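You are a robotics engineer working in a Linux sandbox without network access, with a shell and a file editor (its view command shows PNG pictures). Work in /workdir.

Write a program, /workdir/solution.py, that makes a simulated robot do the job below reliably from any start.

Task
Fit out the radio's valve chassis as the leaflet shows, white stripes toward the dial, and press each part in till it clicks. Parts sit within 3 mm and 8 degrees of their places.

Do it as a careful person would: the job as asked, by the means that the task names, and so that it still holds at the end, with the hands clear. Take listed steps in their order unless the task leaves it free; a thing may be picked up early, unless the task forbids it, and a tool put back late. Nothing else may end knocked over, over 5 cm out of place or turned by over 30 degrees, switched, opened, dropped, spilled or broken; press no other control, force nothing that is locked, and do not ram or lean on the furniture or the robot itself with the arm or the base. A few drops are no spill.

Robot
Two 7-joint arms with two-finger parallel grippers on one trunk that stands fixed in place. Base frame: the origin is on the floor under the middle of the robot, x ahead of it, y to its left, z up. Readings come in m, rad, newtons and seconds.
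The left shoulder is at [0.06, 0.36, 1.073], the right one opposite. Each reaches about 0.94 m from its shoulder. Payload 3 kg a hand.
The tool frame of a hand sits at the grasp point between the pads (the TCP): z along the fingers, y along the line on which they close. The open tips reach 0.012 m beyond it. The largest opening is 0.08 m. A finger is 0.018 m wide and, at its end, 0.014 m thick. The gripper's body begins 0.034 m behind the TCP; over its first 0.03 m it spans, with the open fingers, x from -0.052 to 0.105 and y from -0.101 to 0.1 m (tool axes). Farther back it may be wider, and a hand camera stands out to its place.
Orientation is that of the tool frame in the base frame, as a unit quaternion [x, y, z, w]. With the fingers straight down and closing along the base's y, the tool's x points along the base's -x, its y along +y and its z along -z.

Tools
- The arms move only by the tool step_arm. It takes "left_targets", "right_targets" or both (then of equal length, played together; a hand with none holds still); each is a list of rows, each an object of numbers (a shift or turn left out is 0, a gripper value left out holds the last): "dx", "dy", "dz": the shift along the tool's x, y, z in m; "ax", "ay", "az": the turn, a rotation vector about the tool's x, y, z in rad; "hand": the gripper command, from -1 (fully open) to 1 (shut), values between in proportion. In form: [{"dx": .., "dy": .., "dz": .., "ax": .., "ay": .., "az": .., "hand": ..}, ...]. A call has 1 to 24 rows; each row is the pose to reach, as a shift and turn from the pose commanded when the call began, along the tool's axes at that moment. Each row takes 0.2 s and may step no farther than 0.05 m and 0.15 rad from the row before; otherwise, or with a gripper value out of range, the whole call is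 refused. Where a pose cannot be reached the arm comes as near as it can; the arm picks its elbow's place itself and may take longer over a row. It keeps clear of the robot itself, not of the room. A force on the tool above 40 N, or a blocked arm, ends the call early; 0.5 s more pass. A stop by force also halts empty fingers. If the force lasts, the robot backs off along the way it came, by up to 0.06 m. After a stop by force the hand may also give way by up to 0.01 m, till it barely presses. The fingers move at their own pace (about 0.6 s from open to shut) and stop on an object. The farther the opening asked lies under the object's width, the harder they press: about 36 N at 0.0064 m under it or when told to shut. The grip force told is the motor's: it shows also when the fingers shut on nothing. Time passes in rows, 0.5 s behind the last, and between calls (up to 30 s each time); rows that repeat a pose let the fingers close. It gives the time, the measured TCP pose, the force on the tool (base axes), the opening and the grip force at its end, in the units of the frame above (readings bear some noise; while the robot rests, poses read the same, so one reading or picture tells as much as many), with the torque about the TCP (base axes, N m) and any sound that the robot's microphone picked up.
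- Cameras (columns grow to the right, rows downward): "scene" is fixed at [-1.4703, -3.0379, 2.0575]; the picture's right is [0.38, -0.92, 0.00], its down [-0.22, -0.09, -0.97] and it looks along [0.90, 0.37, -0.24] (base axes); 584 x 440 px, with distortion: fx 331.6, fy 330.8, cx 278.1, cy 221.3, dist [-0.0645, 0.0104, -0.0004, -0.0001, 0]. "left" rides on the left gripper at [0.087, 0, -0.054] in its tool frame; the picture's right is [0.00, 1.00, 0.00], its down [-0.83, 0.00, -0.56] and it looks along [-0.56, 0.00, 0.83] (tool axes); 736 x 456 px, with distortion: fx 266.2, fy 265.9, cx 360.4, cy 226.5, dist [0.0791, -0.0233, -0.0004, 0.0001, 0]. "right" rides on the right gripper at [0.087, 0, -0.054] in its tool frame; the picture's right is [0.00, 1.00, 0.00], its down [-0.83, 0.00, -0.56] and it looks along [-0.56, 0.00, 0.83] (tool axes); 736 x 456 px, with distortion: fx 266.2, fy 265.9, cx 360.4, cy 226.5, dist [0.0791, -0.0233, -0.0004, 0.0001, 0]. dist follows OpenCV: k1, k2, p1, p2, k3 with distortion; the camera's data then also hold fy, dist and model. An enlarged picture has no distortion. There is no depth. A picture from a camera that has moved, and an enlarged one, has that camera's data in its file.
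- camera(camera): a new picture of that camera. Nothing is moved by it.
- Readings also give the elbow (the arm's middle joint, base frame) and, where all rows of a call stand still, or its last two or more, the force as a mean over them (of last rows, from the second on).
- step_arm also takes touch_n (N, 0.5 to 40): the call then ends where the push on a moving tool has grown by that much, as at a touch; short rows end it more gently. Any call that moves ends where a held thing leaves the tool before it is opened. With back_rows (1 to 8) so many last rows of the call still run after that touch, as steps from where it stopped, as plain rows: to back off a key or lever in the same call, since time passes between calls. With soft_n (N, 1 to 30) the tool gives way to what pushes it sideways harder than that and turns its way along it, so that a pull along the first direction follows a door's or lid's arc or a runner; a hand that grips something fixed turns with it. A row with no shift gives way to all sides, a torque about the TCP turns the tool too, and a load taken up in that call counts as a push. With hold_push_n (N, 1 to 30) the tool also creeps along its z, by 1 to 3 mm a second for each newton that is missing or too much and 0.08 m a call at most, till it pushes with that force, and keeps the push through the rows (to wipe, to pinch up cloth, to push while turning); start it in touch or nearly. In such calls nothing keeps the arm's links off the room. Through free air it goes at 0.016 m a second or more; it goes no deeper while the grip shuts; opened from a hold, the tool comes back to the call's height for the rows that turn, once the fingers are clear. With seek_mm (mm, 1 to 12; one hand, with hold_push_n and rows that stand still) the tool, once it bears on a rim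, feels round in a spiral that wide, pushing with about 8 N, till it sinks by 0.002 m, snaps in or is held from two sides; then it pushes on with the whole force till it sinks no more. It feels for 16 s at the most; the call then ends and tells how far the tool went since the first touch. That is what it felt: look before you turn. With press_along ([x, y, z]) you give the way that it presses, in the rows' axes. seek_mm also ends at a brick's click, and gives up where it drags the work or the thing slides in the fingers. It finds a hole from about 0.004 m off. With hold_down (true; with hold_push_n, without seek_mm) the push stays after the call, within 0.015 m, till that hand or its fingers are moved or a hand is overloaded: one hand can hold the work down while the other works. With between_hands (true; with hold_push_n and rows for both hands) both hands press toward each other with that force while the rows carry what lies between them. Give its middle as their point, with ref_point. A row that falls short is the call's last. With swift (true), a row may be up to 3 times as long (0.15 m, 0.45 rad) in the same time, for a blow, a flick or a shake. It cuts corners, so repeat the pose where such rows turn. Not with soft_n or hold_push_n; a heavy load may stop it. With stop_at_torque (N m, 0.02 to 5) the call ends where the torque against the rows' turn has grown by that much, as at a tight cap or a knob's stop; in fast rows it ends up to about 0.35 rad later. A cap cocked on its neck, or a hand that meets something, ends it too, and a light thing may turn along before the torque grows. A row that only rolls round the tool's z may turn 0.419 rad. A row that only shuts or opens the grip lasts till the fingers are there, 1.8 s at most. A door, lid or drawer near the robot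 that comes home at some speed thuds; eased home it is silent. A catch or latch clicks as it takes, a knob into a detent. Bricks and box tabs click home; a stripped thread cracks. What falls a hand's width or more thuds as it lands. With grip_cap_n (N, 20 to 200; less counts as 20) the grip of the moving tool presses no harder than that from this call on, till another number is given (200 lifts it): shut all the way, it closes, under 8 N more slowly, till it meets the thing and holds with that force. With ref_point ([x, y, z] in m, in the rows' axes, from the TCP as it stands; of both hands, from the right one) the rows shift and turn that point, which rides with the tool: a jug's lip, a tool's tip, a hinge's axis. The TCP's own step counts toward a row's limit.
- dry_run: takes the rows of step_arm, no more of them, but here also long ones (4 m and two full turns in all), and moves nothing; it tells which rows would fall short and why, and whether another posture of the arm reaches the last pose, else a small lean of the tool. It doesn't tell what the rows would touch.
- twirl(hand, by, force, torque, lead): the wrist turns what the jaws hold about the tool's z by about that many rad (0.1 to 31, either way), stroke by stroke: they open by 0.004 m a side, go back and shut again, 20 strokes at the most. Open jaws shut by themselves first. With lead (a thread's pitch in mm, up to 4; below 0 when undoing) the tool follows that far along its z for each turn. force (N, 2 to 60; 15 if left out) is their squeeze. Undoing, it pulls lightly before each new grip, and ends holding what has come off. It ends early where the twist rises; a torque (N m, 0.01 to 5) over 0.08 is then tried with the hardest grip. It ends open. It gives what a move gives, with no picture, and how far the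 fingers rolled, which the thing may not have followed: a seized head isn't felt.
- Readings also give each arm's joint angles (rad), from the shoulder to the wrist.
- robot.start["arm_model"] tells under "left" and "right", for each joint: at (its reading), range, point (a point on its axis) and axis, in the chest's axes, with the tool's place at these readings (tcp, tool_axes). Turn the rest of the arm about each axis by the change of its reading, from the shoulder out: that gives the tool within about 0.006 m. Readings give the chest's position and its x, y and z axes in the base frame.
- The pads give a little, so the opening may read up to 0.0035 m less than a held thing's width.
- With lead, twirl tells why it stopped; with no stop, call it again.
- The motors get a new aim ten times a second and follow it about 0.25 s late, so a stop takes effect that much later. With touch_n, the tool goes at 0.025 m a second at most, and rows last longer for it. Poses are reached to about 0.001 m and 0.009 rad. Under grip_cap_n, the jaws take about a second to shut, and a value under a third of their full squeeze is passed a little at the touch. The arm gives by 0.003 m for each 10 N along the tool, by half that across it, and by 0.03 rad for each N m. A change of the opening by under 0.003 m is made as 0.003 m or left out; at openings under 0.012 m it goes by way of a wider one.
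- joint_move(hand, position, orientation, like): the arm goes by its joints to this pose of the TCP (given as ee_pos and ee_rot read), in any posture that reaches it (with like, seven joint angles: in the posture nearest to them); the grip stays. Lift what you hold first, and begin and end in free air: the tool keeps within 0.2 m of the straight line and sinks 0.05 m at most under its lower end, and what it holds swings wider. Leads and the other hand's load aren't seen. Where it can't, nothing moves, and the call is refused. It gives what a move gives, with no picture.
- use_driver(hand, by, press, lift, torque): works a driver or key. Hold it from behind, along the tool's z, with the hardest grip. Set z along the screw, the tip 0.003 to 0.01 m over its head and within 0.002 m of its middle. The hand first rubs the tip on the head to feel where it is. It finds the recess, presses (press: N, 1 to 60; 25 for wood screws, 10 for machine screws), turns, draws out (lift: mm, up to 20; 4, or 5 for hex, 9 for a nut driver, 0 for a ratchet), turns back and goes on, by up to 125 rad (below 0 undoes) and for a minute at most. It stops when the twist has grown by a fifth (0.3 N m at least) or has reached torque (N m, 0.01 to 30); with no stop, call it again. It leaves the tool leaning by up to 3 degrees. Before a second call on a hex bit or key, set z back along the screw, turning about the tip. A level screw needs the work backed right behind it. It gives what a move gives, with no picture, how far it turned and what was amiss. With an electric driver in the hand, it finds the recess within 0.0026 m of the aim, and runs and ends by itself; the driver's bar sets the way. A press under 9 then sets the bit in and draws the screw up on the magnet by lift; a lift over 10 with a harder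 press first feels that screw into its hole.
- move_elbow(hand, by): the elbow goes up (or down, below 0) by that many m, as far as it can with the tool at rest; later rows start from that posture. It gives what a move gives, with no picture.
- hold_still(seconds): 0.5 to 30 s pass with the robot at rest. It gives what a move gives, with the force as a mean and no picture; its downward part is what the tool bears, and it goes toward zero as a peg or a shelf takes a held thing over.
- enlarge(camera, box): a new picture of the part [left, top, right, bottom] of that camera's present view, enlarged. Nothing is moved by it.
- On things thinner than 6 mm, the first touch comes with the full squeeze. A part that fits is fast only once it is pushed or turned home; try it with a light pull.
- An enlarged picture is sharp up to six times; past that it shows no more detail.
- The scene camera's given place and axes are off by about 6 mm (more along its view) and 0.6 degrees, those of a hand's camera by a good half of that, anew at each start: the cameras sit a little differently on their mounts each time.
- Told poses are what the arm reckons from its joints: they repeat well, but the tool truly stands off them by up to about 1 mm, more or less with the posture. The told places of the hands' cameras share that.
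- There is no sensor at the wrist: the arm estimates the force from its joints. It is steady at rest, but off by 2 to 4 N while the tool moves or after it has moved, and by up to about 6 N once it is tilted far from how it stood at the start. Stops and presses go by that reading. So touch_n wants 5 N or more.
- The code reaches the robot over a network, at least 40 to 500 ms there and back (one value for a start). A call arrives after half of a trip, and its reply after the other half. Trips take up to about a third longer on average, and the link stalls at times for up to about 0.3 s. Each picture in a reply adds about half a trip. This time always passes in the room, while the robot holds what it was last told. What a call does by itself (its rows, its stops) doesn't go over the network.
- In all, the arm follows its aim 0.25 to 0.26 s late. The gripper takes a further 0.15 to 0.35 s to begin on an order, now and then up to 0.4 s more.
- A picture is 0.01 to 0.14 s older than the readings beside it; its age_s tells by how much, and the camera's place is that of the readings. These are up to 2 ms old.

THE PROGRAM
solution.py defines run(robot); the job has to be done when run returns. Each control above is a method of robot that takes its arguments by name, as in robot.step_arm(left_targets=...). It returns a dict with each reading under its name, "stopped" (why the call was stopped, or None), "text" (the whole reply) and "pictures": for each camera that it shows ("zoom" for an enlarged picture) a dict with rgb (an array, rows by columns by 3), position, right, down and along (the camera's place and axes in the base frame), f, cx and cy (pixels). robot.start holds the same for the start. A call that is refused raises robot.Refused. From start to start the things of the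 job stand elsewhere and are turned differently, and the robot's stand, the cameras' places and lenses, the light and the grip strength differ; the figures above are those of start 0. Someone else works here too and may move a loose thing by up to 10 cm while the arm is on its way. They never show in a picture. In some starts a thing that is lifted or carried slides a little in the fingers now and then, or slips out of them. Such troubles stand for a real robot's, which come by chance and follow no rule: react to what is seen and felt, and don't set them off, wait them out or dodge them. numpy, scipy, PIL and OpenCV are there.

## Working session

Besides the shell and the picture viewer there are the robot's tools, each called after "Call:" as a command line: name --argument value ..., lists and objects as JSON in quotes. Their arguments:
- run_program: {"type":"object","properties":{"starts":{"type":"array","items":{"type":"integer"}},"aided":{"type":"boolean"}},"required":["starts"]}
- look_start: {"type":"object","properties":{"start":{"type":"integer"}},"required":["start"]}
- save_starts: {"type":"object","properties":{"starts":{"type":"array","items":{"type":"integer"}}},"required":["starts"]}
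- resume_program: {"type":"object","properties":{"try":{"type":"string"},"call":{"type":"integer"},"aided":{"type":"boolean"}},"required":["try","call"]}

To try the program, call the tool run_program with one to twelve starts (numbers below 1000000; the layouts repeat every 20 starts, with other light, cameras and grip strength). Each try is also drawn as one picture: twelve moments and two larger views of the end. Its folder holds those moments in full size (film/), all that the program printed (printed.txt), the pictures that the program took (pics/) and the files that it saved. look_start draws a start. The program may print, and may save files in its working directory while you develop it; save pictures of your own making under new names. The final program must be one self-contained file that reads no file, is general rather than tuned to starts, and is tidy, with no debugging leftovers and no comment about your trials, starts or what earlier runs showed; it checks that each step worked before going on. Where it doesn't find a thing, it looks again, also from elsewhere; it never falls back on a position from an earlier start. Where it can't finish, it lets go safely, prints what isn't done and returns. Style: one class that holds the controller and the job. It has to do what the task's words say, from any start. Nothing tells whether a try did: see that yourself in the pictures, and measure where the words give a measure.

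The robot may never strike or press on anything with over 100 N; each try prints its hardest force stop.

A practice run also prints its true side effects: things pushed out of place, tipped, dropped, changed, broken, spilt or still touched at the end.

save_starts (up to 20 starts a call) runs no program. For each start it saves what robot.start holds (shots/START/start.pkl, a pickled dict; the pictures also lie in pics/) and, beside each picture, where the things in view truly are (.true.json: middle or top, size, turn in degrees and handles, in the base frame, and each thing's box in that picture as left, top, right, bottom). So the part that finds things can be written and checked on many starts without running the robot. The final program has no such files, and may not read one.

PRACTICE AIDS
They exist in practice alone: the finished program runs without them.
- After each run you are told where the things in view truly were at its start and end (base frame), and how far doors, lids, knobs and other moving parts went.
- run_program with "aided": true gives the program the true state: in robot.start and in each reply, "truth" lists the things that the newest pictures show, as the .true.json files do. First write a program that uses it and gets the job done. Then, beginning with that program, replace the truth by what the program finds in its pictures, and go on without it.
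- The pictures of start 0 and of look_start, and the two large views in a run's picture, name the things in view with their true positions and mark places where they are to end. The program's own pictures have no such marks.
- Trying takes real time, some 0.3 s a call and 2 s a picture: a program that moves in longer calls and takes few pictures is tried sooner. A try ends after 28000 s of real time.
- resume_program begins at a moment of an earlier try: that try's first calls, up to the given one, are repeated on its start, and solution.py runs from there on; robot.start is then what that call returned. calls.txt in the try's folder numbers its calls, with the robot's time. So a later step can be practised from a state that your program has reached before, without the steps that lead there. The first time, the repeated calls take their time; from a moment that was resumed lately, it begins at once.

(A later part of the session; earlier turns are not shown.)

```bash
cd /workdir && sed -n 420,820p main.py
```

```text
            return frame((*guess[:2, 3] + x[:2], SOCKET_TOP + x[2]), yaw_of(guess) + x[3])

        def misses(x):
            return (self.project(view, apply(pose(x), model)) - pixels) * 500 / view.f

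        x = np.zeros(4)
        for scale in (4, 0.4):
            x = least_squares(lambda x: np.r_[(misses(x) * weight).ravel(), x * [10, 10, 400, 8]], x,
                              loss='cauchy', f_scale=scale, x_scale=MM).x
        good = (norm(misses(x), axis=1) < 2.5).sum()
        return pose(x) if good >= 0.7 * len(model) else None

    def adjust(self, sightings):
        """Fit the chassis and both camera mounts to the holes seen, allowing for a small error
        of the arm in each picture. Returns whether the sightings agree."""
        spread = np.r_[np.tile([4, 4, 4, 6, 6, 6], 2), np.tile([0.5, 0.5, 0.5, 1, 1, 1], len(sightings))] * MM

        def solution(x):
            errors = (x[3:] * spread).reshape(-1, 6)
            return frame((*x[:2] * MM, SOCKET_TOP), x[2] * MM), dict(zip(SIDE, errors)), errors[2:]

        def misses(x):
            chassis, mount, arm_errors = solution(x)
            errors = [(self.project(view, apply(chassis, model), mount[view.hand] + error) - pixels) * 3300 / view.f
                      for (view, model, pixels), error in zip(sightings, arm_errors)]
            return np.r_[np.vstack(errors).ravel(), x[3:]]

        start = np.r_[self.chassis[:2, 3] / MM, yaw_of(self.chassis) / MM, 0 * spread]
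        result = least_squares(misses, start, loss='soft_l1', f_scale=2)
        if np.quantile(abs(result.fun), 0.9) > 4 or abs(result.x[3:]).max() > 8:
            return False
        self.chassis, self.mount, _ = solution(result.x)
        return True

    def calibrate(self, sightings):
        """Find the chassis from several sides, and with it how the camera sits on the hand."""
        side, earlier = SIDE[self.hand], len(sightings)
        for back, across, z, yaw, tilt in CALIBRATION_VIEWS:
            x, y = self.chassis[:2, 3]
            self.move(hand_pose((x - back, y + across * side, z), yaw * side * DEG, tilt * DEG), rest=1)
            known = len(sightings) > earlier
            view = self.look(apply(self.chassis, [(0, 0.15, 0), (0, -0.15, 0)]), 0.06 if known else 0.1)
            guess = self.chassis if known else self.search_chassis(view, self.chassis)
            model, pixels, _ = self.find_holes(view, guess, 7)
            if len(model) < 22:
                continue
            self.chassis = guess
            if self.adjust(sightings + [(view, model, pixels)]):
                sightings.append((view, model, pixels))
            if len(sightings) == earlier + 4:
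                return
        raise RuntimeError('the chassis is not seen')

    def search_board(self, view, guess):
        """The wooden board near guess, as a rectangle redder than the table; None if absent."""
        best = (0.2, None)
        for turn in range(-24, 25, 2):
            pose = at_height(guess, PLATE) @ frame(yaw=turn * DEG)
            image, points = self.plan_view(view, pose, (280, 270), 2)
            red = np.log(image + 5) @ [1, -0.5, -0.5]
            if np.isfinite(red).mean() < 0.1:
                break
            wood = np.nan_to_num(np.clip((red - np.nanquantile(red, 0.3)) * 12 - 0.9, 0, 1), nan=0.3)
            core, board, ground = (cv2.boxFilter(wood, -1, (107 + n, 117 + n), normalize=False) for n in (-12, 0, 12))
            score = (board - core - (ground - board)) / 2700 * board / (107 * 117)
            score, points = score[70:-70, 65:-65], points[70:-70, 65:-65]
            if score.max() > best[0]:
                found = frame(points.reshape(-1, 3)[score.argmax()], yaw_of(pose)) @ frame((0.003, 0, 0))
                best = (score.max(), found)
        return best[1]

    # ---- Finding parts

    @staticmethod
    def outline(shape, eye):
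        """Edges of shape that show from eye: points (mm), outward normals, and signs that say
        whether the outside is brighter (1), darker (-1) or either (0)."""
        edges = []

        def add(points, along, outward, sign, radius=0.0):
            normals = unit(np.cross(along, points - eye))
            normals *= np.sign((normals * outward).sum(-1))[:, None]
            edges.append((points + radius * normals, normals, np.full(len(points), sign)))

        def line(start, end, outward, sign, radius=0.0, gap=1.5):
            along = np.subtract(end, start)
            count = max(2, int(norm(along) / gap))
            add(start + np.outer((np.arange(count) + 0.5) / count, along), along, outward, sign, radius)

        def ring(radius, z):
            angle = np.arange(0, 2 * np.pi, 1.5 / radius)
            outward = np.c_[np.cos(angle), np.sin(angle), 0 * angle]
            return outward * radius + UP * z, outward

        def rim(points, outward, sign):
            add(points, np.cross(UP, outward), outward - UP * 0.1, sign)

        def blocked(points, reach):
            ray = points[:, None] + unit(eye - points)[:, None] * reach[:, None]
            if shape is FUSE:
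                return (abs(ray - UP * shape.half[2]) < shape.half - shape.rounding / 2).all(-1).any(1)
            radii, heights = np.transpose(shape.side)
            return (norm(ray[..., :2], axis=-1) < np.interp(ray[..., 2], heights, radii, 0, 0) - 0.25).any(1)

        if shape is POCKET:
            rim(*ring(POCKET_RADIUS, 0), 1)
            return edges[0]
        if shape is FUSE:
            core, axes = shape.half - shape.rounding, np.eye(3)
            for i, one, other in product(range(3), (1, -1), (1, -1)):
                faces = axes[i - 1] * one, axes[i - 2] * other
                middle = UP * shape.half[2] + sum(faces) * core
                if np.prod([(eye - middle) @ face - shape.rounding for face in faces]) < 0:
                    line(middle - axes[i] * core, middle + axes[i] * core, sum(faces), 0, shape.rounding)
        else:
            for (r0, z0), (r1, z1) in zip(shape.side, shape.side[1:]):
                z, slope = np.arange(z0 + 1, z1 - 0.5, 1.5), (r1 - r0) / (z1 - z0)
                r = r0 + slope * (z - z0)
                cosine = (r + slope * (eye[2] - z)) / norm(eye[:2])
                shows = abs(cosine) < 0.95
                for way in (1, -1):
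                    angle = np.arctan2(eye[1], eye[0]) + way * np.arccos(cosine[shows])
                    outward = np.c_[np.cos(angle), np.sin(angle), 0 * angle]
                    add(outward * r[shows, None] + np.outer(z[shows], UP), outward * slope + UP, outward,
                        int(z0 == 0 and shape is not CAN))
                if z1 > 30 and shape is not CAN:
                    points, outward = ring(r1, z1)
                    grazed = ~blocked(points, np.arange(-21, 22, 2.0))
                    rim(points[grazed], outward[grazed], 0)
            for radius, z in shape.rims:
                rim(*ring(radius, z), 0)
        if shape.pins is FOUR_PINS:
            rim(*ring(15.72, 0.55), 1)
            for y in (1.95, -1.95):
                line((-16.3, y, 1), (-16.3, y, 23), (0, y, 0), -1, gap=0.8)
            line((-16.3, -1.95, 23), (-16.3, 1.95, 23), UP, -1, gap=0.8)
        for pin, way in product(shape.pins, (1, -1)):
            root, across = np.r_[pin, 0], way * unit(np.cross(UP, eye))
            line(root - 13 * UP, root, across, 0, PIN_RADIUS)
            line(root - 13.3 * UP + PIN_RADIUS * across, root - PIN_LENGTH * UP + 0.3 * across, across, 0, gap=1)
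        points, normals, signs = (np.concatenate(column) for column in zip(*edges))
        shows = ~blocked(points, np.arange(1, 70, 2.0))
        return points[shows], normals[shows], signs[shows]

    def edges(self, view, shape, pose, features, grip=None):
        """These features of the outline, less what the fingers hide at height grip."""
        points, normals, signs = self.outline(shape, apply(inv(pose), self.eye(view)[:3, 3]) / MM)
        keep = np.select([points[:, 2] < 0, signs < 0], [PINS, STRIPE], BODY) & features > 0
        if grip is not None:
            keep &= abs(points[:, 2] - grip) > 13
        return points[keep], normals[keep], signs[keep]

    @staticmethod
    def contrast(inner, outer, signs):
        step = outer - inner
        return np.nan_to_num(np.maximum(np.where(signs, signs * step.mean(-1), norm(step, axis=-1) / 1.7), 0))

    def pixel_size(self, view, pose):
        return norm(pose[:3, 3] - self.eye(view)[:3, 3]) / view.f / MM

    def scan(self, view, shape, poses, gap, features, grip=None):
        """Edge evidence for each of the poses, which all show the shape much as the middle one."""
        middle, stride = poses[len(poses) // 2], int(1.5 * gap)
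        points, normals, signs = (column[::stride] for column in self.edges(view, shape, middle, features, grip))
        if not len(points):
            return np.zeros(len(poses))
        blur = max(0.8, 0.6 * gap / self.pixel_size(view, middle))
        inner, outer = (self.sample(view, apply(poses, (points + way * gap * normals) * MM), blur) for way in (-1, 1))
        edge = self.contrast(inner, outer, signs) / (np.nan_to_num(inner + outer).mean(-1) / 2 + 30)
        return (edge / (edge + 0.25)).mean(1)

    def match(self, view, shape, pose, window, features, grip):
        """For each outline point in view, the way (mm) to the nearest edge and that edge's strength."""
        points, normals, signs = self.edges(view, shape, pose, features, grip)
        if not len(points):
            return points, normals, *np.zeros((3, 0))
        pixel = self.pixel_size(view, pose)
        count = int(5 * window / pixel) + 3
        t = np.arange(-count, count + 1) * pixel / 2
        colours = self.sample(view, apply(pose, (points[:, None] + t[:, None] * normals[:, None]) * MM))
        edge = self.contrast(colours[:, :-4], colours[:, 4:], signs[:, None])
        edge /= np.nan_to_num(colours).mean((1, 2))[:, None] + 30
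        before, here, after, t = edge[:, :-2], edge[:, 1:-1], edge[:, 2:], t[3:-3]
        peaks = ((here >= before) & (here > after)) * here ** 2 / (here ** 2 + 0.08 ** 2)
        best = np.arange(len(points)), (peaks * np.exp(-0.5 * (t / window) ** 2)).argmax(1)
        between = (before - after) / np.minimum(before - 2 * here + after, -1e-6)
        shifts = t[best[1]] + pixel / 4 * np.clip(between[best], -1, 1)
        return points, normals, shifts, peaks[best], np.isfinite(colours).all((1, 2))

    def fit(self, views, shape, pose, slack, features, grip=None):
        """Draw the outline onto the nearest edges. slack (mm, rad) says how far pose may be off.
        Returns the pose and the share of the outline that lies on an edge."""
        pivot = frame(UP * (grip or 0) * MM)
        guess, prior = pose @ pivot, np.diag(0.25 / np.square(slack))
        for window in np.maximum((2, 1.2, 0.8, 0.5, 0.4, 0.4), self.pixel_size(views[0], pose)):
            matches = [self.match(view, shape, pose, window, features, grip) for view in views]
            points, normals, shifts, strength, in_view = map(np.concatenate, zip(*matches))
            if len(points) < 10:
                return pose, 0.0
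            slopes = np.c_[normals, np.cross(points - pivot[:3, 3] / MM, normals)]
            pull = prior @ (offset(pose @ pivot, guess) / [MM, MM, MM, 1, 1, 1])
            change = np.zeros(6)
            for scale in (1, 0.6, 0.4, 0.3):
                weight = strength / (1 + ((shifts - slopes @ change) / (scale * window)) ** 2) ** 1.5
                change = np.linalg.solve(slopes.T @ (slopes * weight[:, None]) + prior,
                                         slopes.T @ (weight * shifts) + pull)
            pose = pose @ pivot @ frame(change[:3] * MM, turn=change[3:]) @ inv(pivot)
        on_edge = strength * (abs(shifts - slopes @ change) < 1.5 * window)
        enough = 0.6 * len(points) if grip is None else min(0.6 * len(points), 60)
        return pose, on_edge @ in_view / max(in_view.sum(), enough)

    def spot(self, view, shape, guess, reach, grip=None):
        """A thing that stands upright within reach mm of guess: its pose and how well it fits."""
        step = 1 if reach < 20 else 2
        towards = guess[:3, 3] - self.eye(view)[:3, 3]
        facing = np.arctan2(towards[1], towards[0])
        shifts = np.mgrid[-reach:reach + 1:step, -reach:reach + 1:step].reshape(2, -1).T
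        poses = np.tile(frame(guess[:3, 3], yaw_of(guess) if shape is FUSE else facing), (len(shifts), 1, 1))
        poses[:, :2, 3] += shifts * MM
        pose = poses[self.scan(view, shape, poses, step, BODY, grip).argmax()]
        if shape.pins:
            turns = np.arange(-72, 73, 3) if shape is not FUSE else np.arange(-24, 25, 3)
            poses = np.array([pose @ frame(yaw=turn * DEG) for turn in turns])
            scores = self.scan(view, shape, poses, 1, BODY if shape is FUSE else STRIPE, grip)
            pose = poses[scores.argmax()] if scores.max() > 0.3 else frame(pose[:3, 3], yaw_of(guess))
        else:
            pose = frame(pose[:3, 3], yaw_of(guess))
        fits = [self.fit([view], shape, start, STANDING, BODY | STRIPE, grip) for start in (guess, pose)]
        pose, quality = max(fits, key=lambda found: found[1] + 0.05 * (found is fits[0]))
        return frame(pose[:3, 3], yaw_of(pose) if shape.pins else yaw_of(guess)), quality

    def measure_held(self, view):
        """Update how the part sits in the fingers, where it may have slid or swung."""
        held, tool = self.held, self.tool(self.hand)
        shape = SHAPES[held.name]
        features = WHOLE if shape is FUSE or stands(self.loose[held.name]) else BODY
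        gripped, pitches = tool @ held.gripped, [0] if shape is CAN else range(-10, 11, 2)
        changes = product(np.arange(-4, 30, 1.5), pitches, range(-4, 5, 2), (-2.5, 0, 2.5))
        poses = np.array([tool @ frame((shift * MM, 0, 0), turn=[roll * DEG, pitch * DEG, 0])
                          @ held.gripped @ frame(-UP * slide * MM) for slide, pitch, roll, shift in changes])
        scores = self.scan(view, shape, poses, 1.3, features, (inv(gripped) @ tool)[2, 3] / MM + 5)
        bands = np.array_split(np.arange(len(poses)), 8)
        tries = [tool @ held.pose, gripped, *(poses[band[scores[band].argmax()]] for band in bands)]
        slack = HELD if shape.pins is FOUR_PINS else HELD_SQUARELY
        fits = [self.fit([view], shape, pose, slack, features, (inv(pose) @ tool)[2, 3] / MM) for pose in tries]
        pose, quality = max(fits, key=lambda found: found[1] + 0.02 * (found is fits[0])
                            - 0.5 * norm(offset(gripped, found[0])[3:5]))
        if quality < 0.4:
            return False
        if shape is CAN or features == BODY:
            pose = pose @ frame(yaw=offset(pose, gripped)[5])
        held.pose = inv(tool) @ pose
        return True

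    # ---- The map of the table

    def seat(self, name):
        z = DECK if SHAPES[name] is CAN else SOCKET_TOP
        return self.chassis @ frame(np.r_[SOCKETS[name], 0] * MM + UP * (z - SOCKET_TOP))

    def store(self, name):
        board, x, y, turn = STORES[name]
        return at_height(self.boards[board] @ frame((x * MM, y * MM, 0), turn * DEG),
                         RACK if SHAPES[name].pins else PLATE)

    def overview(self, place, side, margin=0.25):
        """A picture from high up of the surroundings of a point, from one of three sides."""
        back, across, yaw = OVERVIEWS[side]
        self.swing(hand_pose((min(place[0] - back, 0.74), min(place[1] + across, 0.5), 1.05), yaw * DEG, 0))
        return self.look(place, margin)

    def survey_board(self, board):
        """Find a board; the parts on it go with it."""
        self.use('left' if board == 'valves' else 'right')
        guess = self.boards.get(board, frame((0.74, 0.44 if board == 'valves' else -0.2, PLATE)))
        for attempt in range(3):
            found = self.search_board(self.overview(guess[:3, 3], attempt), guess)
            if found is not None:
                break
        else:
            raise RuntimeError(f'the board of {board} is not seen')
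        if board not in self.boards:
            self.boards[board] = found
            self.loose.update({name: self.store(name) for name in STORES if STORES[name][0] == board})
        elif not near(found, guess, 0.008, 4 * DEG):
            self.boards[board] = found
            for name, pose in self.loose.items():
                if abs(offset(guess, pose)[:2]).max() < 0.11:
                    self.loose[name] = found @ inv(guess) @ pose

    def support(self, points):
        """Height of what lies under each point."""
        heights = np.full(len(points), TABLE)
        for board in self.boards.values():
            x, y, _ = apply(inv(board), points).T
            heights[(abs(x) < 0.115) & (abs(y) < 0.105)] = PLATE
            heights[(abs(x + 0.038) < 0.073) & (abs(y) < 0.1)] = RACK
        x, y, _ = apply(inv(self.chassis), points).T
        heights[(abs(x) < 0.08) & (abs(y) < 0.178)] = DECK
        return heights

    def search_part(self, name):
        """Look for a part that has been moved or has fallen, ever farther from where it was."""
        shape = SHAPES[name]
        self.survey_board(min(self.boards, key=lambda board: norm(offset(self.boards[board], self.loose[name])[:2])))
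        last = self.loose[name]
        for spot in [last[:2, 3], *sorted(SEARCH_SPOTS, key=lambda spot: norm(spot - last[:2, 3]))]:
            place = np.r_[spot, RACK]
            views = self.views_round(name, place, 0.15)
            fits = [self.locate(views, shape, guess, views[0]) for guess in (last, self.seat(name), self.store(name))]
            if max(quality for _, quality in fits) < 0.65:
                fits += [self.locate(views, shape, *guess) for guess in self.candidates(views, shape, place)]
            pose, quality = max(fits, key=lambda found: found[1])
            if quality > 0.48:
                views = self.views_round(name, middle_of(shape, pose), 0.065)
                pose, quality = self.fit_either_way(views, shape, pose)
            if quality > 0.58:
                self.loose[name] = self.resting(shape, pose, yaw_of(last) if stands(last) else 0)
                if stands(pose) and shape.pins is FOUR_PINS:
                    self.find_stripe(name)
                return True
        return False

    def views_round(self, name, place, margin):
        self.use('left' if place[1] > 0 else 'right')
        return [self.cover(self.overview(place, side, margin), name) for side in range(3)]

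    @staticmethod
    def resting(shape, pose, yaw):
        """A pose as planning wants it: upright and, if round, turned by yaw, or lying with x down."""
        if stands(pose):
            return frame(pose[:3, 3], np.arctan(np.tan(yaw_of(pose))) if shape is FUSE else yaw)
        return pose if shape is FUSE else poses_along(shape, middle_of(shape, pose)[None], pose[:3, 2])[0]

    def find_stripe(self, name):
        """Look at a standing part from all round to see which way its stripe points."""
        foot = self.loose[name][:3, 3]
        poses = [frame(foot, turn * DEG) for turn in range(0, 360, 3)]
        scores = np.zeros(len(poses))
        for yaw in (70, 0, -80, -170):
            self.swing(at_height(frame(foot, yaw * DEG) @ hand_pose((-0.05, 0, 0), 0, 0), 0.99))
            view = self.cover(self.look(foot + UP * 0.02, 0.04), name)
            scores += [self.scan(view, SHAPES[name], pose[None], 1.2, STRIPE)[0] ** 2 for pose in poses]
        self.loose[name] = poses[scores.argmax()]

    def candidates(self, views, shape, place):
        """The likeliest poses round a point of a fallen part or a moved can, each with a picture
        that shows it: by all pictures together, and by each alone in case the part lies propped up."""
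        tile = np.mgrid[-45:46:3, -45:46:3, 0:1].reshape(3, -1).T
        spots = place + np.vstack([tile + (x, y, 0) for x, y in product((-93, 0, 93), repeat=2)]) * MM
        spots[:, 2] = self.support(spots)
        poses = [poses_along(CAN, spots + middle_of(CAN, np.eye(4)), UP)] if shape is CAN else []
        for turn, roll in product(range(0, 360, 10), (0, 90) if shape is FUSE else [0]):
            spin = frame(yaw=roll * DEG)
            middles = spots + UP * half_thickness(shape, spin[0, :3]) * MM
            poses.append(poses_along(shape, middles, frame(yaw=turn * DEG)[:3, 0]) @ spin)
        by_view = np.array([[np.concatenate([self.scan(view, shape, part, 2.2, fallen_features(shape, part[0]))
                                             for part in np.split(stack, 9)]) for stack in poses] for view in views])
        prior = -0.6 * norm(spots - place, axis=1)
        if shape is FUSE:  # it is white, so it has more blue in it than the wood and the table
            tops = (spots + UP * 0.024).reshape(9, -1, 3)
            blue = np.nan_to_num([self.sample(view, tops, 6)[..., 2].ravel() for view in views]).mean(0)
            prior += 0.6 * blue / np.quantile(blue, 0.99)
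        for scores, view in zip([by_view.mean(0), *by_view], [views[0], *views]):
            merits = scores.max(0) - 0.6 * scores.mean(0) + prior
            for _ in range(10):
                best = merits.argmax()
                yield poses[scores[:, best].argmax()][best], view
                merits[norm(spots - spots[best], axis=1) < 0.018] = -1

    def locate(self, views, shape, guess, seen_in):
        """Fit a part in any stance to several pictures, from a guess that is unsure in depth."""
        noise, pose, features = np.random.default_rng(0), guess, fallen_features(shape, guess)
        for depth, across, gap in ((16, 2, 3), (5, 2.5, 2), (2, 1.5, 1.5)):
            ends = apply(pose, np.outer([0, shape.side[-1][1] * MM], UP))
            shifts = noise.normal(size=(2001, 2, 1)) * depth * unit(ends - self.eye(seen_in)[:3, 3])
            shifts += noise.normal(size=shifts.shape) * across
            shifts[len(shifts) // 2] = 0
            ends = ends + shifts * MM
            poses = poses_along(shape, ends.mean(1), unit(ends[:, 1] - ends[:, 0]), pose[:3, 0])
            pose = poses[sum(self.scan(view, shape, poses, gap, features) for view in views).argmax()]
        return self.fit_either_way(views, shape, pose)

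    def fit_either_way(self, views, shape, pose):
        """The best fit with either end as the foot; for the fuse also squarely on a face."""
        middle, fits = frame(middle_of(shape, np.eye(4))), []
        for turn in range(0, 360, 90 if shape is FUSE else 180):
            start = pose @ middle @ frame(turn=[turn * DEG, 0, 0]) @ inv(middle)
            found, quality = self.fit(views, shape, start, LYING, fallen_features(shape, start))
            fits.append((found, quality + 0.03 * stands(found)))
            if shape is FUSE and not stands(found):
                found, quality = self.fit(views, shape, self.levelled(start), resting_slack(start, 5, 0.1), WHOLE)
                fits.append((found, quality + 0.03))
        return max([found for found in fits if self.possible(shape, found[0])],
                   key=lambda found: found[1], default=(pose, 0))

    def possible(self, shape, pose):
        """Whether a part can be there: not sunk into its support or a socket, and its pins in the open."""
        middle = middle_of(shape, pose)
        floor = self.support(middle + np.mgrid[-1:2, -1:2, 0:1].reshape(3, -1).T * 0.008).min()
        sockets = apply(self.chassis, np.c_[list(SOCKETS.values()), [-9] * len(SOCKETS)] * MM)
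```

```bash
cd /workdir && sed -n 820,1214p main.py
```

```text
        sockets = apply(self.chassis, np.c_[list(SOCKETS.values()), [-9] * len(SOCKETS)] * MM)
        if stands(pose) and shape.pins and pose[2, 3] < floor + 0.012:
            return min(norm(offset(self.store(name), pose)[:2]) for name in STORES) < 0.008
        return middle[2] > floor + 0.004 and norm(sockets - middle, axis=1).min() > 0.014

    def levelled(self, pose):
        """The fuse laid down on its lowest face."""
        upward, middle = upward_axis(pose), middle_of(FUSE, pose)
        normal = pose[:3, :3] @ upward
        rest = np.r_[middle[:2], self.support(middle[None])[0] + half_thickness(FUSE, upward) * MM]
        turn = np.cross(normal, UP) / np.sinc(np.arccos(min(normal[2], 1)) / np.pi)
        return frame(rest, turn=turn) @ frame(-middle) @ pose

    def places(self):
        return {**self.loose, **{name: self.seat(name) for name in self.fitted}}

    # ---- Planning a grip

    @staticmethod
    def box_points(low, high, gap=10):
        """Points on the top and the sides of a box."""
        axes = [np.linspace(a, b, int((b - a) / gap) + 2) for a, b in zip(low, high)]
        points = np.stack(np.meshgrid(*axes), -1).reshape(-1, 3)
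        return points[(points[:, :2] == low[:2]).any(1) | (points == high).any(1)] * MM

    def skin(self, shape):
        if shape is FUSE:
            return self.box_points((-8, -17, 0), (8, 17, 32))
        radii, heights = np.transpose(shape.side)
        z = np.unique(np.r_[np.arange(0, heights[-1], 8), heights])
        ring = np.exp(1j * np.arange(16) * np.pi / 8) * np.interp(z, heights, radii)[:, None]
        return np.c_[ring.real.ravel(), ring.imag.ravel(), np.repeat(z, 16)] * MM

    def other_parts(self, but):
        return np.vstack([apply(pose, self.skin(SHAPES[name])) for name, pose in self.places().items() if name != but])

    def obstacles(self, but):
        chassis = [self.box_points((10, -166, -18), (74, -106, 37)),
                   self.box_points((-80, -178, -40), (80, 178, -18), 14)]
        chassis += [self.box_points((x - 16, y - 16, -18), (x + 16, y + 16, 0)) for x, y in SOCKETS.values()]
        points = [apply(self.chassis, np.vstack(chassis))]
        points += [apply(board, self.box_points((-111, -100, 10), (35, 100, 20), 14)) for board in self.boards.values()]
        return np.vstack(points + [self.other_parts(but)])

    @staticmethod
    def opening(shape):
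        return (2 * max(radius for radius, _ in shape.side) + 12) * MM

    @staticmethod
    def clearance(points, tool, boxes):
        """Least distance from the points to boxes in the tool frame."""
        local = apply(inv(tool), points)
        local = local[(abs(local - [0.03, 0, -0.06]) < [0.1, 0.12, 0.09]).all(1)]
        outside = abs(local[:, None] - boxes.mean(1)) - abs(boxes[:, 1] - boxes[:, 0]) / 2
        return (norm(np.maximum(outside, 0), axis=2) + np.minimum(outside.max(2), 0)).min(initial=0.05)

    def ease(self, hand, tool, shape, points):
        """Merit of a tool pose by the room round the open gripper and the reach to spare."""
        axis = tool[:3, 2]
        wrist = tool[:3, 3] - 0.207 * axis
        span = wrist - [0.06, 0.36 * SIDE[hand], 1.073]
        reach = 0.719 - np.hypot(span @ axis, norm(np.cross(span, axis)) - 0.088)
        if reach < 0.012 or wrist[1] > ARM_LIMIT_Y:
            return None
        finger = FINGER_BOXES + [0, self.opening(shape) / 2, 0]
        boxes = np.vstack([PALM_BOXES, finger, finger * [1, -1, 1]])
        corners = apply(tool, np.vstack([boxes[:, ends, range(3)] for ends in product((0, 1), repeat=3)]))
        room = min(self.clearance(points, tool, boxes), (corners[:, 2] - self.support(corners)).min())
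        return np.array([min(room, 0.009) / MM, min(reach, 0.04) * 200]) if room > 0.002 else None

    def arm_pose(self, hand, angles):
        """The tool's pose and the places of the joints at these joint angles."""
        arm = self.arms[hand]
        pose, joints = frame(self.robot.start['chest position']), []
        for point, turn in zip(arm['point'], arm['axis'] * (angles - arm['at'])[:, None]):
            joints.append(apply(pose, point))
            pose = pose @ frame(point, turn=turn) @ frame(-point)
        return pose @ frame(arm['tcp'], turn=Rotation.from_matrix(arm['tool_axes'].T).as_rotvec()), np.array(joints)

    def posture(self, hand, tool, points):
        """Joint angles, well within their ranges, that give a tool pose and keep the forearm off
        the points; None if there are none."""
        def misses(angles):
            pose, joints = self.arm_pose(hand, angles)
            beyond = np.maximum((joints[3:5, 1:] - [ARM_LIMIT_Y, ARM_LIMIT_Z]) * [1, -1], 0)
            forearm = np.vstack([np.linspace(joints[3], joints[4], 10), joints[6]])
            crowding = max(FOREARM_RADIUS - cdist(forearm, points).min(), 0)
            return np.r_[offset(pose, tool) * [1, 1, 1, 0.3, 0.3, 0.3], beyond.ravel() * 0.2, crowding * 0.4,
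                         (angles - EASY_POSTURE) * 0.003]

        for twist in (0, 1.6, -1.6):
            result = least_squares(misses, np.add(EASY_POSTURE, [0, 0, 0, 0, twist, 0, 0]), ftol=0.01, max_nfev=40,
                                   bounds=(self.arms[hand]['range'] + [0.15, -0.15]).T)
            if norm(result.fun[:-7]) < 0.002:
                return result.x
        return None

    def grips(self, shape, source):
        """Ways to take a standing or a lying part: tool poses in its frame, with their merits."""
        upright, facing = stands(source), 0
        if upright:
            choices, yaws = product(shape.grips, range(5, 51, 5), [0], [0]), range(-50, 51, 10)
        else:
            heights = (*shape.grips, 46 if shape is CAN else 13)
            choices, yaws = product(heights, range(40, 121, 10), (0, 3, 6, 9, 12), (0, 1)), (-20, 0, 20)
            facing = np.arctan2(*-upward_axis(source)[1::-1])
        own = self.skin(shape)
        for height, tilt, rise, flip in choices:
            grip = frame(yaw=facing) @ hand_pose((-rise * MM, 0, height * MM), 0, tilt * DEG) @ frame(yaw=flip * np.pi)
            merit = -abs(tilt - (30 if upright else 70)) / 20 - abs(height - shape.grips[0]) / 10 - rise * 0.7
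            if self.clearance(own, grip, PALM_BOXES) > 0.003:
                for yaw in [0] if shape is FUSE else yaws:
                    yield frame(yaw=yaw * DEG) @ grip, merit - abs(yaw) / 50

    def plan(self, name, source, targets):
        """The best trip from source to one of the targets (kind, pose), or None."""
        shape, points, trips = SHAPES[name], self.obstacles(name), []
        for hand, (grip, merit) in product(SIDE, self.grips(shape, source)):
            _, down, along = apply(inv(grip @ self.lens[hand].on_tool), -UP * 0.06)
            if targets and stands(targets[0][1]) and (grip[2, 0] > 0 or abs(down) > 0.8 * along):
                continue  # the camera would not see where the part goes
            start = self.ease(hand, source @ grip, shape, points)
            for kind, target in [] if start is None else targets:
                end = self.ease(hand, target @ grip, shape, points)
                if end is not None:
                    trips.append(SimpleNamespace(hand=hand, grip=grip, kind=kind, target=target,
                                                 merit=merit + np.minimum(start, end).sum() + (hand == 'left')))
        trips.sort(key=lambda trip: -trip.merit)
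        for _ in range(25):
            if not trips:
                break
            best = trips.pop(0)
            best.postures = [self.posture(best.hand, end @ best.grip) for end in (source, best.target)]
            if best.postures[0] is None:
                trips = [trip for trip in trips if trip.hand != best.hand or not near(trip.grip, best.grip, 1, 0.05)]
            elif best.postures[1] is not None:
                return best
        return None

    def route(self, name):
        """The next trip. A standing part goes to its seat and a lying one is stood up; where no
        hand can do that at once, the part is first put where one can."""
        source = self.loose[name]
        if stands(source):
            goals, stops = [('seat', self.seat(name))], self.stands_for(name, [-10])
        else:
            yaws = range(0, 360, 30) if SHAPES[name] is FUSE else range(-75, 76, 25)
            goals, stops = self.stands_for(name, yaws), self.beds_for(name)
        trip = self.plan(name, source, goals)
        if trip:
            return trip
        for kind, place in stops:
            trip = self.plan(name, source, [(kind, place)])
            if trip and self.plan(name, place, goals):
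                return trip
        return None

    def vacant(self, name, places):
        others, own = self.other_parts(name)[:, :2], self.skin(SHAPES[name])[::5]
        return [(kind, place) for kind, place in places
                if norm(apply(place, own)[:, None, :2] - others, axis=2).min() > 0.012]

    def stands_for(self, name, yaws):
        """Free places where a part can stand."""
        spots = [('pocket', self.store(other)[:3, 3]) for other in STORES if SHAPES[other].pins]
        if SHAPES[name] is CAN:
            spots.append(('flat', np.r_[apply(self.chassis, (-0.15, -0.11, 0))[:2], TABLE]))
        return self.vacant(name, [(kind, frame(spot, yaw * DEG)) for kind, spot in spots for yaw in yaws])

    def beds_for(self, name):
        """Free places in front of the chassis where a part can lie, its foot away from the robot."""
        shape, upward = SHAPES[name], upward_axis(self.loose[name])
        spin, z = frame(yaw=-np.arctan2(*-upward[1::-1])), TABLE + half_thickness(shape, upward) * MM
        middles = np.array([(0.605, self.chassis[1, 3] + y, z) for y in (0, -0.08)])
        return self.vacant(name, [('bed', pose @ spin) for turn in (180, 160, -160)
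                                  for pose in poses_along(shape, middles, frame(yaw=turn * DEG)[:3, 0])])

    # ---- Handling a part

    def check_grip(self):
        if self.held and self.now[f'{self.hand}_width'] < 0.008:
            self.loose[self.held.name][:2, 3] = (self.tool(self.hand) @ self.held.pose)[:2, 3]
            self.held = None
            raise RuntimeError('it slipped out of the fingers')

    def sight(self, name, guess, reach, grip=None):
        """Look closely at a part that stands or lies near guess."""
        shape = SHAPES[name]
        top = shape.side[-1][1] if grip is None else grip
        view = self.cover(self.look(apply(guess, [(0, 0, 0), (0, 0, top * MM)]), 0.034), name)
        if stands(guess):
            pose, quality = self.spot(view, shape, guess, reach, grip)
        else:
            pose, quality = self.fit([view], shape, guess, resting_slack(guess, 1, 0.02), fallen_features(shape, guess))
        if quality < (0.35 if grip is None else 0.25):
            raise RuntimeError('it is not where it was expected')
        return pose

    def pick(self, name, trip):
        shape, height = SHAPES[name], trip.grip[2, 3] / MM
        self.use(trip.hand)
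        tool = self.loose[name] @ trip.grip
        self.swing(hovering(tool, TRAVEL_HEIGHT), trip.postures[2])
        top = apply(self.loose[name], self.skin(shape))[:, 2].max()
        self.go(hovering(tool, max(top + 0.06, 0.95)), opening=self.opening(shape), rest=1)
        self.loose[name] = self.sight(name, self.loose[name], 14)
        tool = self.loose[name] @ trip.grip
        self.go(at_height(tool, self.tool(self.hand)[2, 3]))
        self.go(tool, step=0.01, touch_n=8)
        self.loose[name] = self.sight(name, self.loose[name], 5, height)
        self.settle(self.loose[name] @ trip.grip)
        width = self.set_jaws(0)
        radii, heights = np.transpose(shape.side)
        half = half_thickness(FUSE, trip.grip[:3, 1]) if shape is FUSE else np.interp(height, heights, radii)
        if abs(width / MM - 2 * half) > 8:
            raise RuntimeError('the fingers did not close on it')
        pose = inv(self.tool(self.hand)) @ self.loose[name]
        self.held = SimpleNamespace(name=name, pose=pose, gripped=pose, posture=trip.postures[0])

    def lift(self):
        tool = self.tool(self.hand)
        self.go(raised(tool, 0.025), step=0.008)
        self.go(raised(tool, CARRY_HEIGHT - (tool @ self.held.pose)[2, 3]), step=0.02)

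    def aim(self, kind, target, height):
        """Hold the part upright at height over its target, as one picture shows both."""
        name = self.held.name
        for _ in range(4):
            self.go(raised(target, height) @ inv(self.held.pose), step=0.01, rest=1, touch_n=8)
            view = self.look([target[:3, 3], self.tool(self.hand)[:3, 3] - UP * 0.012], 0.024)
            if not self.measure_held(view):
                raise RuntimeError('it is not seen in the fingers')
            if kind == 'seat':
                chassis = self.fit_chassis(view, self.chassis, name)
                if chassis is None:
                    raise RuntimeError('its socket is not seen')
                self.chassis = chassis
                target = self.seat(name)
            elif kind == 'pocket':
                target, quality = self.spot(view, POCKET, target, 10)
                if quality < 0.35:
                    raise RuntimeError('the pocket is not seen')
            if near(self.tool(self.hand) @ self.held.pose, raised(target, height), 0.003, 2 * DEG):
                break
        return target

    def gap_over(self, target):
        return (self.tool(self.hand) @ self.held.pose)[2, 3] - target[2, 3]

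    def push(self, target, force):
        """Straight down, a little past the target, till the push reaches force."""
        tool = self.tool(self.hand)
        self.move(raised(tool, -self.gap_over(target) - 0.002 - force * 0.0007), step=0.002, touch_n=force)
        self.check_grip()
        return self.gap_over(target)

    def lower(self, kind, target, posture):
        """Bring the held part over its target and let it down into it."""
        shape = SHAPES[self.held.name]
        above = at_height(target, CARRY_HEIGHT) @ inv(self.held.pose)
        if norm(offset(self.tool(self.hand), above)[3:]) > 65 * DEG:
            self.swing(at_height(above, TURN_HEIGHT), posture)
        self.go(above, step=0.03)
        if kind == 'bed':
            self.go(raised(target, 0.02) @ inv(self.held.pose), step=0.01, touch_n=8)
            self.push(target, 5)
            return target
        onto_coil = shape is CAN and kind == 'seat'
        if onto_coil:
            target = self.aim(kind, target, 0.1)
        entered = 0.003 if kind != 'seat' else 0.007 if onto_coil else 0.012
        for dx, dy in ((0, 0), (0, 0), (1, 0), (-1, 0), (0, 1), (0, -1), (2, 0), (-2, 0)):
            target = self.aim(kind, target, 0.03 if onto_coil else 0.06 if shape is CAN else 0.042)
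            self.settle(target @ frame((dx * 0.0012, dy * 0.0012, 0.02)) @ inv(self.held.pose))
            if self.push(target, 6) < entered or self.push(target, 10) < entered:
                return target
        raise RuntimeError('it does not go in')

    def press_home(self, seat):
        for force in (22, 28, 34):
            self.push(seat, force)
            if self.held.name in self.clicked:
                return

    def release(self):
        name, pose = self.held.name, self.tool(self.hand) @ self.held.pose
        self.loose[name] = frame(pose[:3, 3], yaw_of(pose)) if stands(pose) else pose
        self.held = None
        self.set_jaws(self.opening(SHAPES[name]))

    def carry(self, name, trip):
        """One trip of a part. Returns whether it is home."""
        kind, target = trip.kind, trip.target
        in_socket = near(self.loose[name], self.seat(name), 0.006, 10 * DEG)
        self.pick(name, trip)
        if not in_socket:
            self.clicked.discard(name)
            self.lift()
            target = self.lower(kind, target, trip.postures[1])
        if kind == 'seat':
            self.press_home(target)
        gap, grip = self.gap_over(target), inv(self.held.pose)[2, 3] / MM
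        self.release()
        if kind != 'bed':
            self.loose[name] = self.sight(name, target, 5, grip)
        self.go(raised(self.tool(self.hand), 0.03), step=0.01)
        self.rise()
        if kind != 'seat':
            return False
        if name not in self.clicked and not (in_socket and gap < 0.0015):
            raise RuntimeError('it did not click')
        if not near(self.loose[name], target, 0.003, 8 * DEG):
            raise RuntimeError('it does not sit right')
        return True

    def put_back(self):
        """Set the held part down where it was taken from."""
        name = self.held.name
        source = self.loose[name]
        kind = 'bed' if not stands(source) else 'pocket' if SHAPES[name].pins else 'flat'
        try:
            self.lift()
            self.lower(kind, source, self.held.posture)
        except RuntimeError:
            if self.held:
                self.push(source, 6)
        if self.held:
            self.release()

    def survey_chassis(self):
        self.use('left')
        for side in range(3):
            view = self.overview(self.chassis[:3, 3], side)
            chassis = self.fit_chassis(view, self.search_chassis(view, self.chassis))
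            if chassis is not None:
                self.chassis = at_height(chassis, SOCKET_TOP)
                return

    def fit_part(self, name):
        for _ in range(10):
            try:
                if name in self.unsure:
                    self.survey_chassis()
                    if not self.search_part(name):
                        print(f'{name}: it is not found')
                        return
                trip = self.route(name)
                if trip is None:
                    print(f'{name}: no hand can get at it')
                    return
                if stands(self.loose[name]):
                    self.unsure.discard(name)
                if self.carry(name, trip):
                    self.fitted.append(name)
                    del self.loose[name]
                    return
            except (RuntimeError, self.robot.Refused) as trouble:
                print(f'{name}: {trouble}')
                if self.held:
                    self.put_back()
                if self.hand:
                    self.set_jaws(self.opening(SHAPES[name]))
                    self.rise()
                self.unsure.add(name)

    def survey(self):
        sightings = []
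        for hand in SIDE:
            self.use(hand)
        for hand, board in (('right', 'coils'), ('left', 'valves')):
            self.use(hand)
            self.swing(hand_pose((0.62, 0.12 + 0.2 * SIDE[hand], 1.05), 0, 0))
            self.set_jaws(0.08)
            self.calibrate(sightings)
            self.survey_board(board)

    def do_job(self):
        for _ in range(3):
            try:
                self.survey()
            except (RuntimeError, self.robot.Refused) as trouble:
                print(f'survey: {trouble}')
                continue
            # A part that cannot be had in its turn gets another when the others are out of the way.
            for name in 2 * list(SOCKETS):
                if name in self.loose and COVERED.get(name) not in self.loose:
                    self.fit_part(name)
            break
        self.park()
        missing = [name for name in SOCKETS if name not in self.fitted]
        print('Not fitted: ' + ', '.join(missing) if missing else 'All parts are fitted.')


def run(robot):
    ChassisFitter(robot).do_job()
```

```bash
cd /workdir && ls && cat dl.py && cat devfoot.py && cat mkdev.sh && cat t11.py && cat ed.py
```

```text
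__pycache__
a.py
aided1.py
ba.py
ba2.py
devfoot.py
dl.py
dropfoot.py
ds.py
ed.py
lib0.py
lying.pkl
main.py
main_v1.py
main_v2.py
meas.py
mkdev.sh
mkres.py
mont.py
mounts.pkl
o1.txt
o2.txt
pics
plan0.py
runs
shots
show.sh
solution.py
start0
t1.py
t10.py
t11.py
t12.py
t13.py
t14.py
t15.py
t16.py
t17.py
t18.py
t2.py
t3.py
t4.py
t5.py
t6.py
t7.py
t8.py
t9.py
tr.py
v
vis.py
import pickle,glob,numpy as np,cv2,sys,time,collections
from mont import mont
import main
from main import *
np.set_printoptions(precision=1,suppress=True,linewidth=200)
KEY={'gold':'gold radio','red':'red radio','grey':'grey radio','tall':'tall clear','round':'round clear','green':'green coil','orange':'orange coil','blue':'blue capacitor','fuse':'white fuse','back can':'screening can','front can':'screening can'}
def load(r): return pickle.load(open(f'/workdir/runs/{r}/log.pkl','rb'))
def bgr(l,gam=.7): return np.ascontiguousarray((255*(l['pic']['rgb'][::-1,::-1,::-1]/255)**gam).astype(np.uint8))
def tr(l,name): return [t for t in l['truth'] or [] if KEY.get(name,name) in t['name'] and t['centre'][2]>.7]
ST=pickle.load(open('/workdir/shots/0/start.pkl','rb'))
def mk(l):
    v=ChassisFitter.__new__(ChassisFitter)
    v.mount=dict(l['mount']);v.chassis=l['chassis'];v.boards=dict(l['boards']);v.loose=dict(l['loose']);v.fitted=list(l['fitted']);v.hand=l['h']
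    v.held=l['held'] and SimpleNamespace(name=l['held'][0],pose=l['held'][1]);v.tool=lambda h:l['tool']
    w=v.view_of(l['h'],l['pic']);v.lens={h:SimpleNamespace(on_tool=inv(l['tool'])@w.told) for h in SIDE}
    v.robot=SimpleNamespace(start=ST);v.arms={h:{k:np.array(x) for k,x in ST['arm_model'][h].items()} for h in SIDE}
    return v,w
def d6(A,B): return offset(B,A)/[MM,MM,MM,DEG,DEG,DEG]
def dots(v,w,P,im=None,k=1,col=(0,255,0),gam=.7):
    if im is None: im=cv2.resize((255*(w.rgb[...,::-1]/255)**gam).astype(np.uint8),None,fx=k,fy=k,interpolation=cv2.INTER_CUBIC)
    for a in (v.project(w,P)+.5)*k-.5: cv2.circle(im,tuple(int(np.clip(x,-1e4,1e4)*8) for x in a),9,col,-1,cv2.LINE_AA,3)
    return im
def flip(im): return np.ascontiguousarray(im[::-1,::-1])
def draw(v,w,shape,T,feat=1,grip=None,k=2,pad=30):
    P=apply(T,v.edges(w,shape,T,feat,grip)[0]*MM);im=dots(v,w,P,k=k);uv=v.project(w,P)
    lo=np.clip(uv.min(0)*k-pad,0,np.array(im.shape[1::-1])-50).astype(int);hi=np.maximum(uv.max(0)*k+pad,lo+50).astype(int)
    return flip(im[lo[1]:hi[1],lo[0]:hi[0]])


# ======== DEV ========
import pickle, sys, time, traceback
np.set_printoptions(precision=1, suppress=True, linewidth=200)
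_f = open('dev.txt', 'w')
def L(*a): print(*a, file=_f, flush=True)
KEY={'gold':'gold radio','red':'red radio','grey':'grey radio','tall':'tall clear','round':'round clear','green':'green coil','orange':'orange coil','blue':'blue capacitor','fuse':'white fuse','back can':'screening can','front can':'screening can'}
def d6(A,B): return offset(B,A)/[MM,MM,MM,DEG,DEG,DEG]
def ps(T): return f'[{T[0,3]*1000:.1f} {T[1,3]*1000:.1f} {T[2,3]*1000:.1f} y{yaw_of(T)/DEG:.1f}]'
_print=print
def print(*a,**k):
    _print(*a,**k)
    if 'file' not in k: L('!!',*a)
class Dev(ChassisFitter):
    log=[];truth=None;name=None
    def look(s,points,margin):
        o=s.robot.enlarge;r={}
        class W:
            def enlarge(_,**k): r.update(o(**k));return r
        rb=s.robot;s.robot=W()
        try: v=super().look(points,margin)
        finally: s.robot=rb
        s.truth=r.get('truth');s.idx=len(s.log)
        s.log.append(dict(tag=sys._getframe(1).f_code.co_name+' '+str(s.name),h=s.hand,pic=r['pictures']['zoom'],truth=s.truth,tool=s.tool(s.hand),mount=dict(s.mount),chassis=s.chassis,boards=dict(s.boards),loose=dict(s.loose),fitted=list(s.fitted),held=s.held and (s.held.name,s.held.pose)))
        return v
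    def err(s,name,T):
        ts=[t for t in s.truth or [] if KEY[name] in t['name']]
        if not ts: return ''
        t=min(ts,key=lambda t:norm(np.array(t['centre'][:2])-T[:2,3]));H=t['foot_top_z'][1]-t['foot_top_z'][0];pin=.016*bool(SHAPES[name].pins)
        c=apply(T,[0,0,H/2-pin])
        return f"err{(c-t['centre'])*1000} yaw{(yaw_of(T)/DEG-t['yaw']-90+180)%360-180:.0f} tilt{t['tilt']}"
    def call(s,control,**k):
        try: st=super().call(control,**k)
        except s.robot.Refused as e:
            L('   REFUSED',control,str(e)[:400],k.get('position'),np.round(k.get('like',0),2),s.now[s.hand+'_joint angles']);raise
        for l in s.now['text'].split('\n'):
            if 'heard' in l or 'leant' in l or ('stopped' in l and 'as much as was asked' not in l) or ':' not in l: L('   >',l[:150],'t',s.now['time'])
        return st
    def calibrate(s,*a):
        super().calibrate(*a);L('cal',s.hand,s.mount[s.hand]*1000,ps(s.chassis),'n',s.idx)
    def survey_board(s,b):
        super().survey_board(b);L('board',b,ps(s.boards[b]),'#',s.idx)
    def fit_part(s,name):
        s.name=name
        if not PARTS or name in PARTS: super().fit_part(name)
    def route(s,name):
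        t=time.time();p=super().route(name)
        L(name,'None' if p is None else '%s %s h%d y%d t%d m%.0f'%(p.hand,p.kind,round(p.grip[2,3]*1000),round(yaw_of(p.grip@frame(turn=[0,np.pi,0]))/DEG),round(np.degrees(np.arccos(-p.grip[2,2]))),p.merit),'cpu %.0f'%(time.time()-t),'t',s.now['time']);return p
    def search_part(s,name):
        t=time.time();r=super().search_part(name);T=s.loose[name]
        L('  SEARCH',name,r,ps(T),'axis',T[:3,2]*10,s.err(name,T),'#',s.idx,'cpu %.0f'%(time.time()-t));return r
    def lift(s):
        if s.held.name in s.drops:
            name=s.held.name;s.drops.remove(name);rng=s.rng;can='can' in name
            T=s.tool(s.hand);h=rng.uniform(.035,.06)
            s.go(raised(T,.025),step=.008);s.go(raised(T,h),step=.02);T=s.tool(s.hand)
            s.move(frame(T[:3,3]+[rng.uniform(-.04,-.015) if can else rng.uniform(0,.02),rng.uniform(-.012,.012),0])@frame(turn=[rng.uniform(-.25,.25),rng.uniform(-.5,.3) if can else rng.uniform(-.1,.3),0])@frame(-T[:3,3])@T,touch_n=6)
            s.move(s.tool(s.hand),opening=.08 if can else s.now[s.hand+'_width']+.012,rest=6);s.move(raised(s.tool(s.hand),.08));s.set_jaws(0);L('  DROPPED',name);s.check_grip()
        super().lift()
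    def spot(s,view,shape,guess,reach,grip=None):
        T,q=super().spot(view,shape,guess,reach,grip)
        L('  spot#%d'%s.idx,'pocket' if shape is POCKET else '',d6(T,guess)[[0,1,5]],'q%.2f'%q,'' if shape is POCKET else s.err(s.name,T));return T,q
    def fit(s,*a,**k):
        r=super().fit(*a,**k);s.qs=getattr(s,'qs',[])[-9:]+[r[1]];return r
    def measure_held(s,view):
        a=s.held.pose;ok=super().measure_held(view)
        L('  held#%d'%s.idx,d6(s.held.pose,a),'q%.2f'%max(s.qs),s.err(s.name,s.tool(s.hand)@s.held.pose),'w',s.now[s.hand+'_width']);return ok
    def fit_chassis(s,view,guess,socket=None):
        C=super().fit_chassis(view,guess,socket);S=frame(np.r_[SOCKETS[socket or 'red'],0]*MM)
        L('  chassis',None if C is None else d6(C@S,guess@S)[[0,1,2,5]]);return C
    def push(s,target,force):
        g=super().push(target,force);L('  push',force,'gap %.1f'%(g*1000),s.now[s.hand+'_ft_force']);return g
def run(robot):
    if STATE:
        robot.start['pictures']={h:robot.camera(camera=h)['pictures'][h] for h in SIDE};robot.start.setdefault('arm_model',ARM)
    d=Dev(robot);d.rng=np.random.default_rng(int(np.asarray(robot.start['pictures']['left']['rgb']).sum()));d.drops=[str(d.rng.choice(g)) for g in DROPS]
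    if STATE:
        import base64;S=pickle.loads(base64.b64decode(STATE));d.__dict__.update(S);d.survey=lambda:None
        if ONLY: d.fit_part=lambda n,f=d.fit_part:f(ONLY.pop(0)) if ONLY and n==ONLY[0] else None
    try: d.do_job()
    except Exception: print(traceback.format_exc())
    pickle.dump(d.log,open('log.pkl','wb'))
cd /workdir; (cat main.py; echo "DROPS=${1:-[]};PARTS=${2:-None};STATE=None"; cat devfoot.py) > solution.py; python -m py_compile solution.py
from dl import *
st=pickle.load(open(sorted(glob.glob('shots/*/start.pkl'))[0],'rb'))
def show(p): return 'None' if p is None else '%s %s h%d y%d t%d m%.0f'%(p.hand[0],p.kind[:3],round(p.grip[2,3]*1000),round(yaw_of(p.grip@frame(turn=[0,np.pi,0]))/DEG),round(np.degrees(np.arccos(-p.grip[2,2]))),p.merit)
if __name__=='__main__':
  for r in ['014_start5','014_start11','014_start15','014_start17','014_start18','014_start34','016_start8','016_start9','016_start10','015_start3']:
    l=[l for l in load(r) if l['tag'].startswith('sight')][0];v,_=mk(l);v.robot=SimpleNamespace(start=st);t0=time.time();o=''
    for n in SOCKETS:
        for k in range(3):
            p=v.route(n);o+=f'{n[:2]}:{show(p)}; '
            if p is None or p.kind=='seat': break
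            v.loose[n]=p.target
        v.fitted.append(n)
        if len(v.loose)>0: del v.loose[n]
    print(r[9:],'%.0fs'%(time.time()-t0),o,flush=True)
s=open('/workdir/main.py').read()
def rep(a,b,n=1):
    global s
    assert s.count(a)==n,(s.count(a),a)
    s=s.replace(a,b)
def block(a,b,new):
    global s
    i=s.index(a);j=s.index(b,i);s=s[:i]+new+s[j:]
def save():
    compile(s,'main','exec');open('/workdir/main.py','w').write(s)
```

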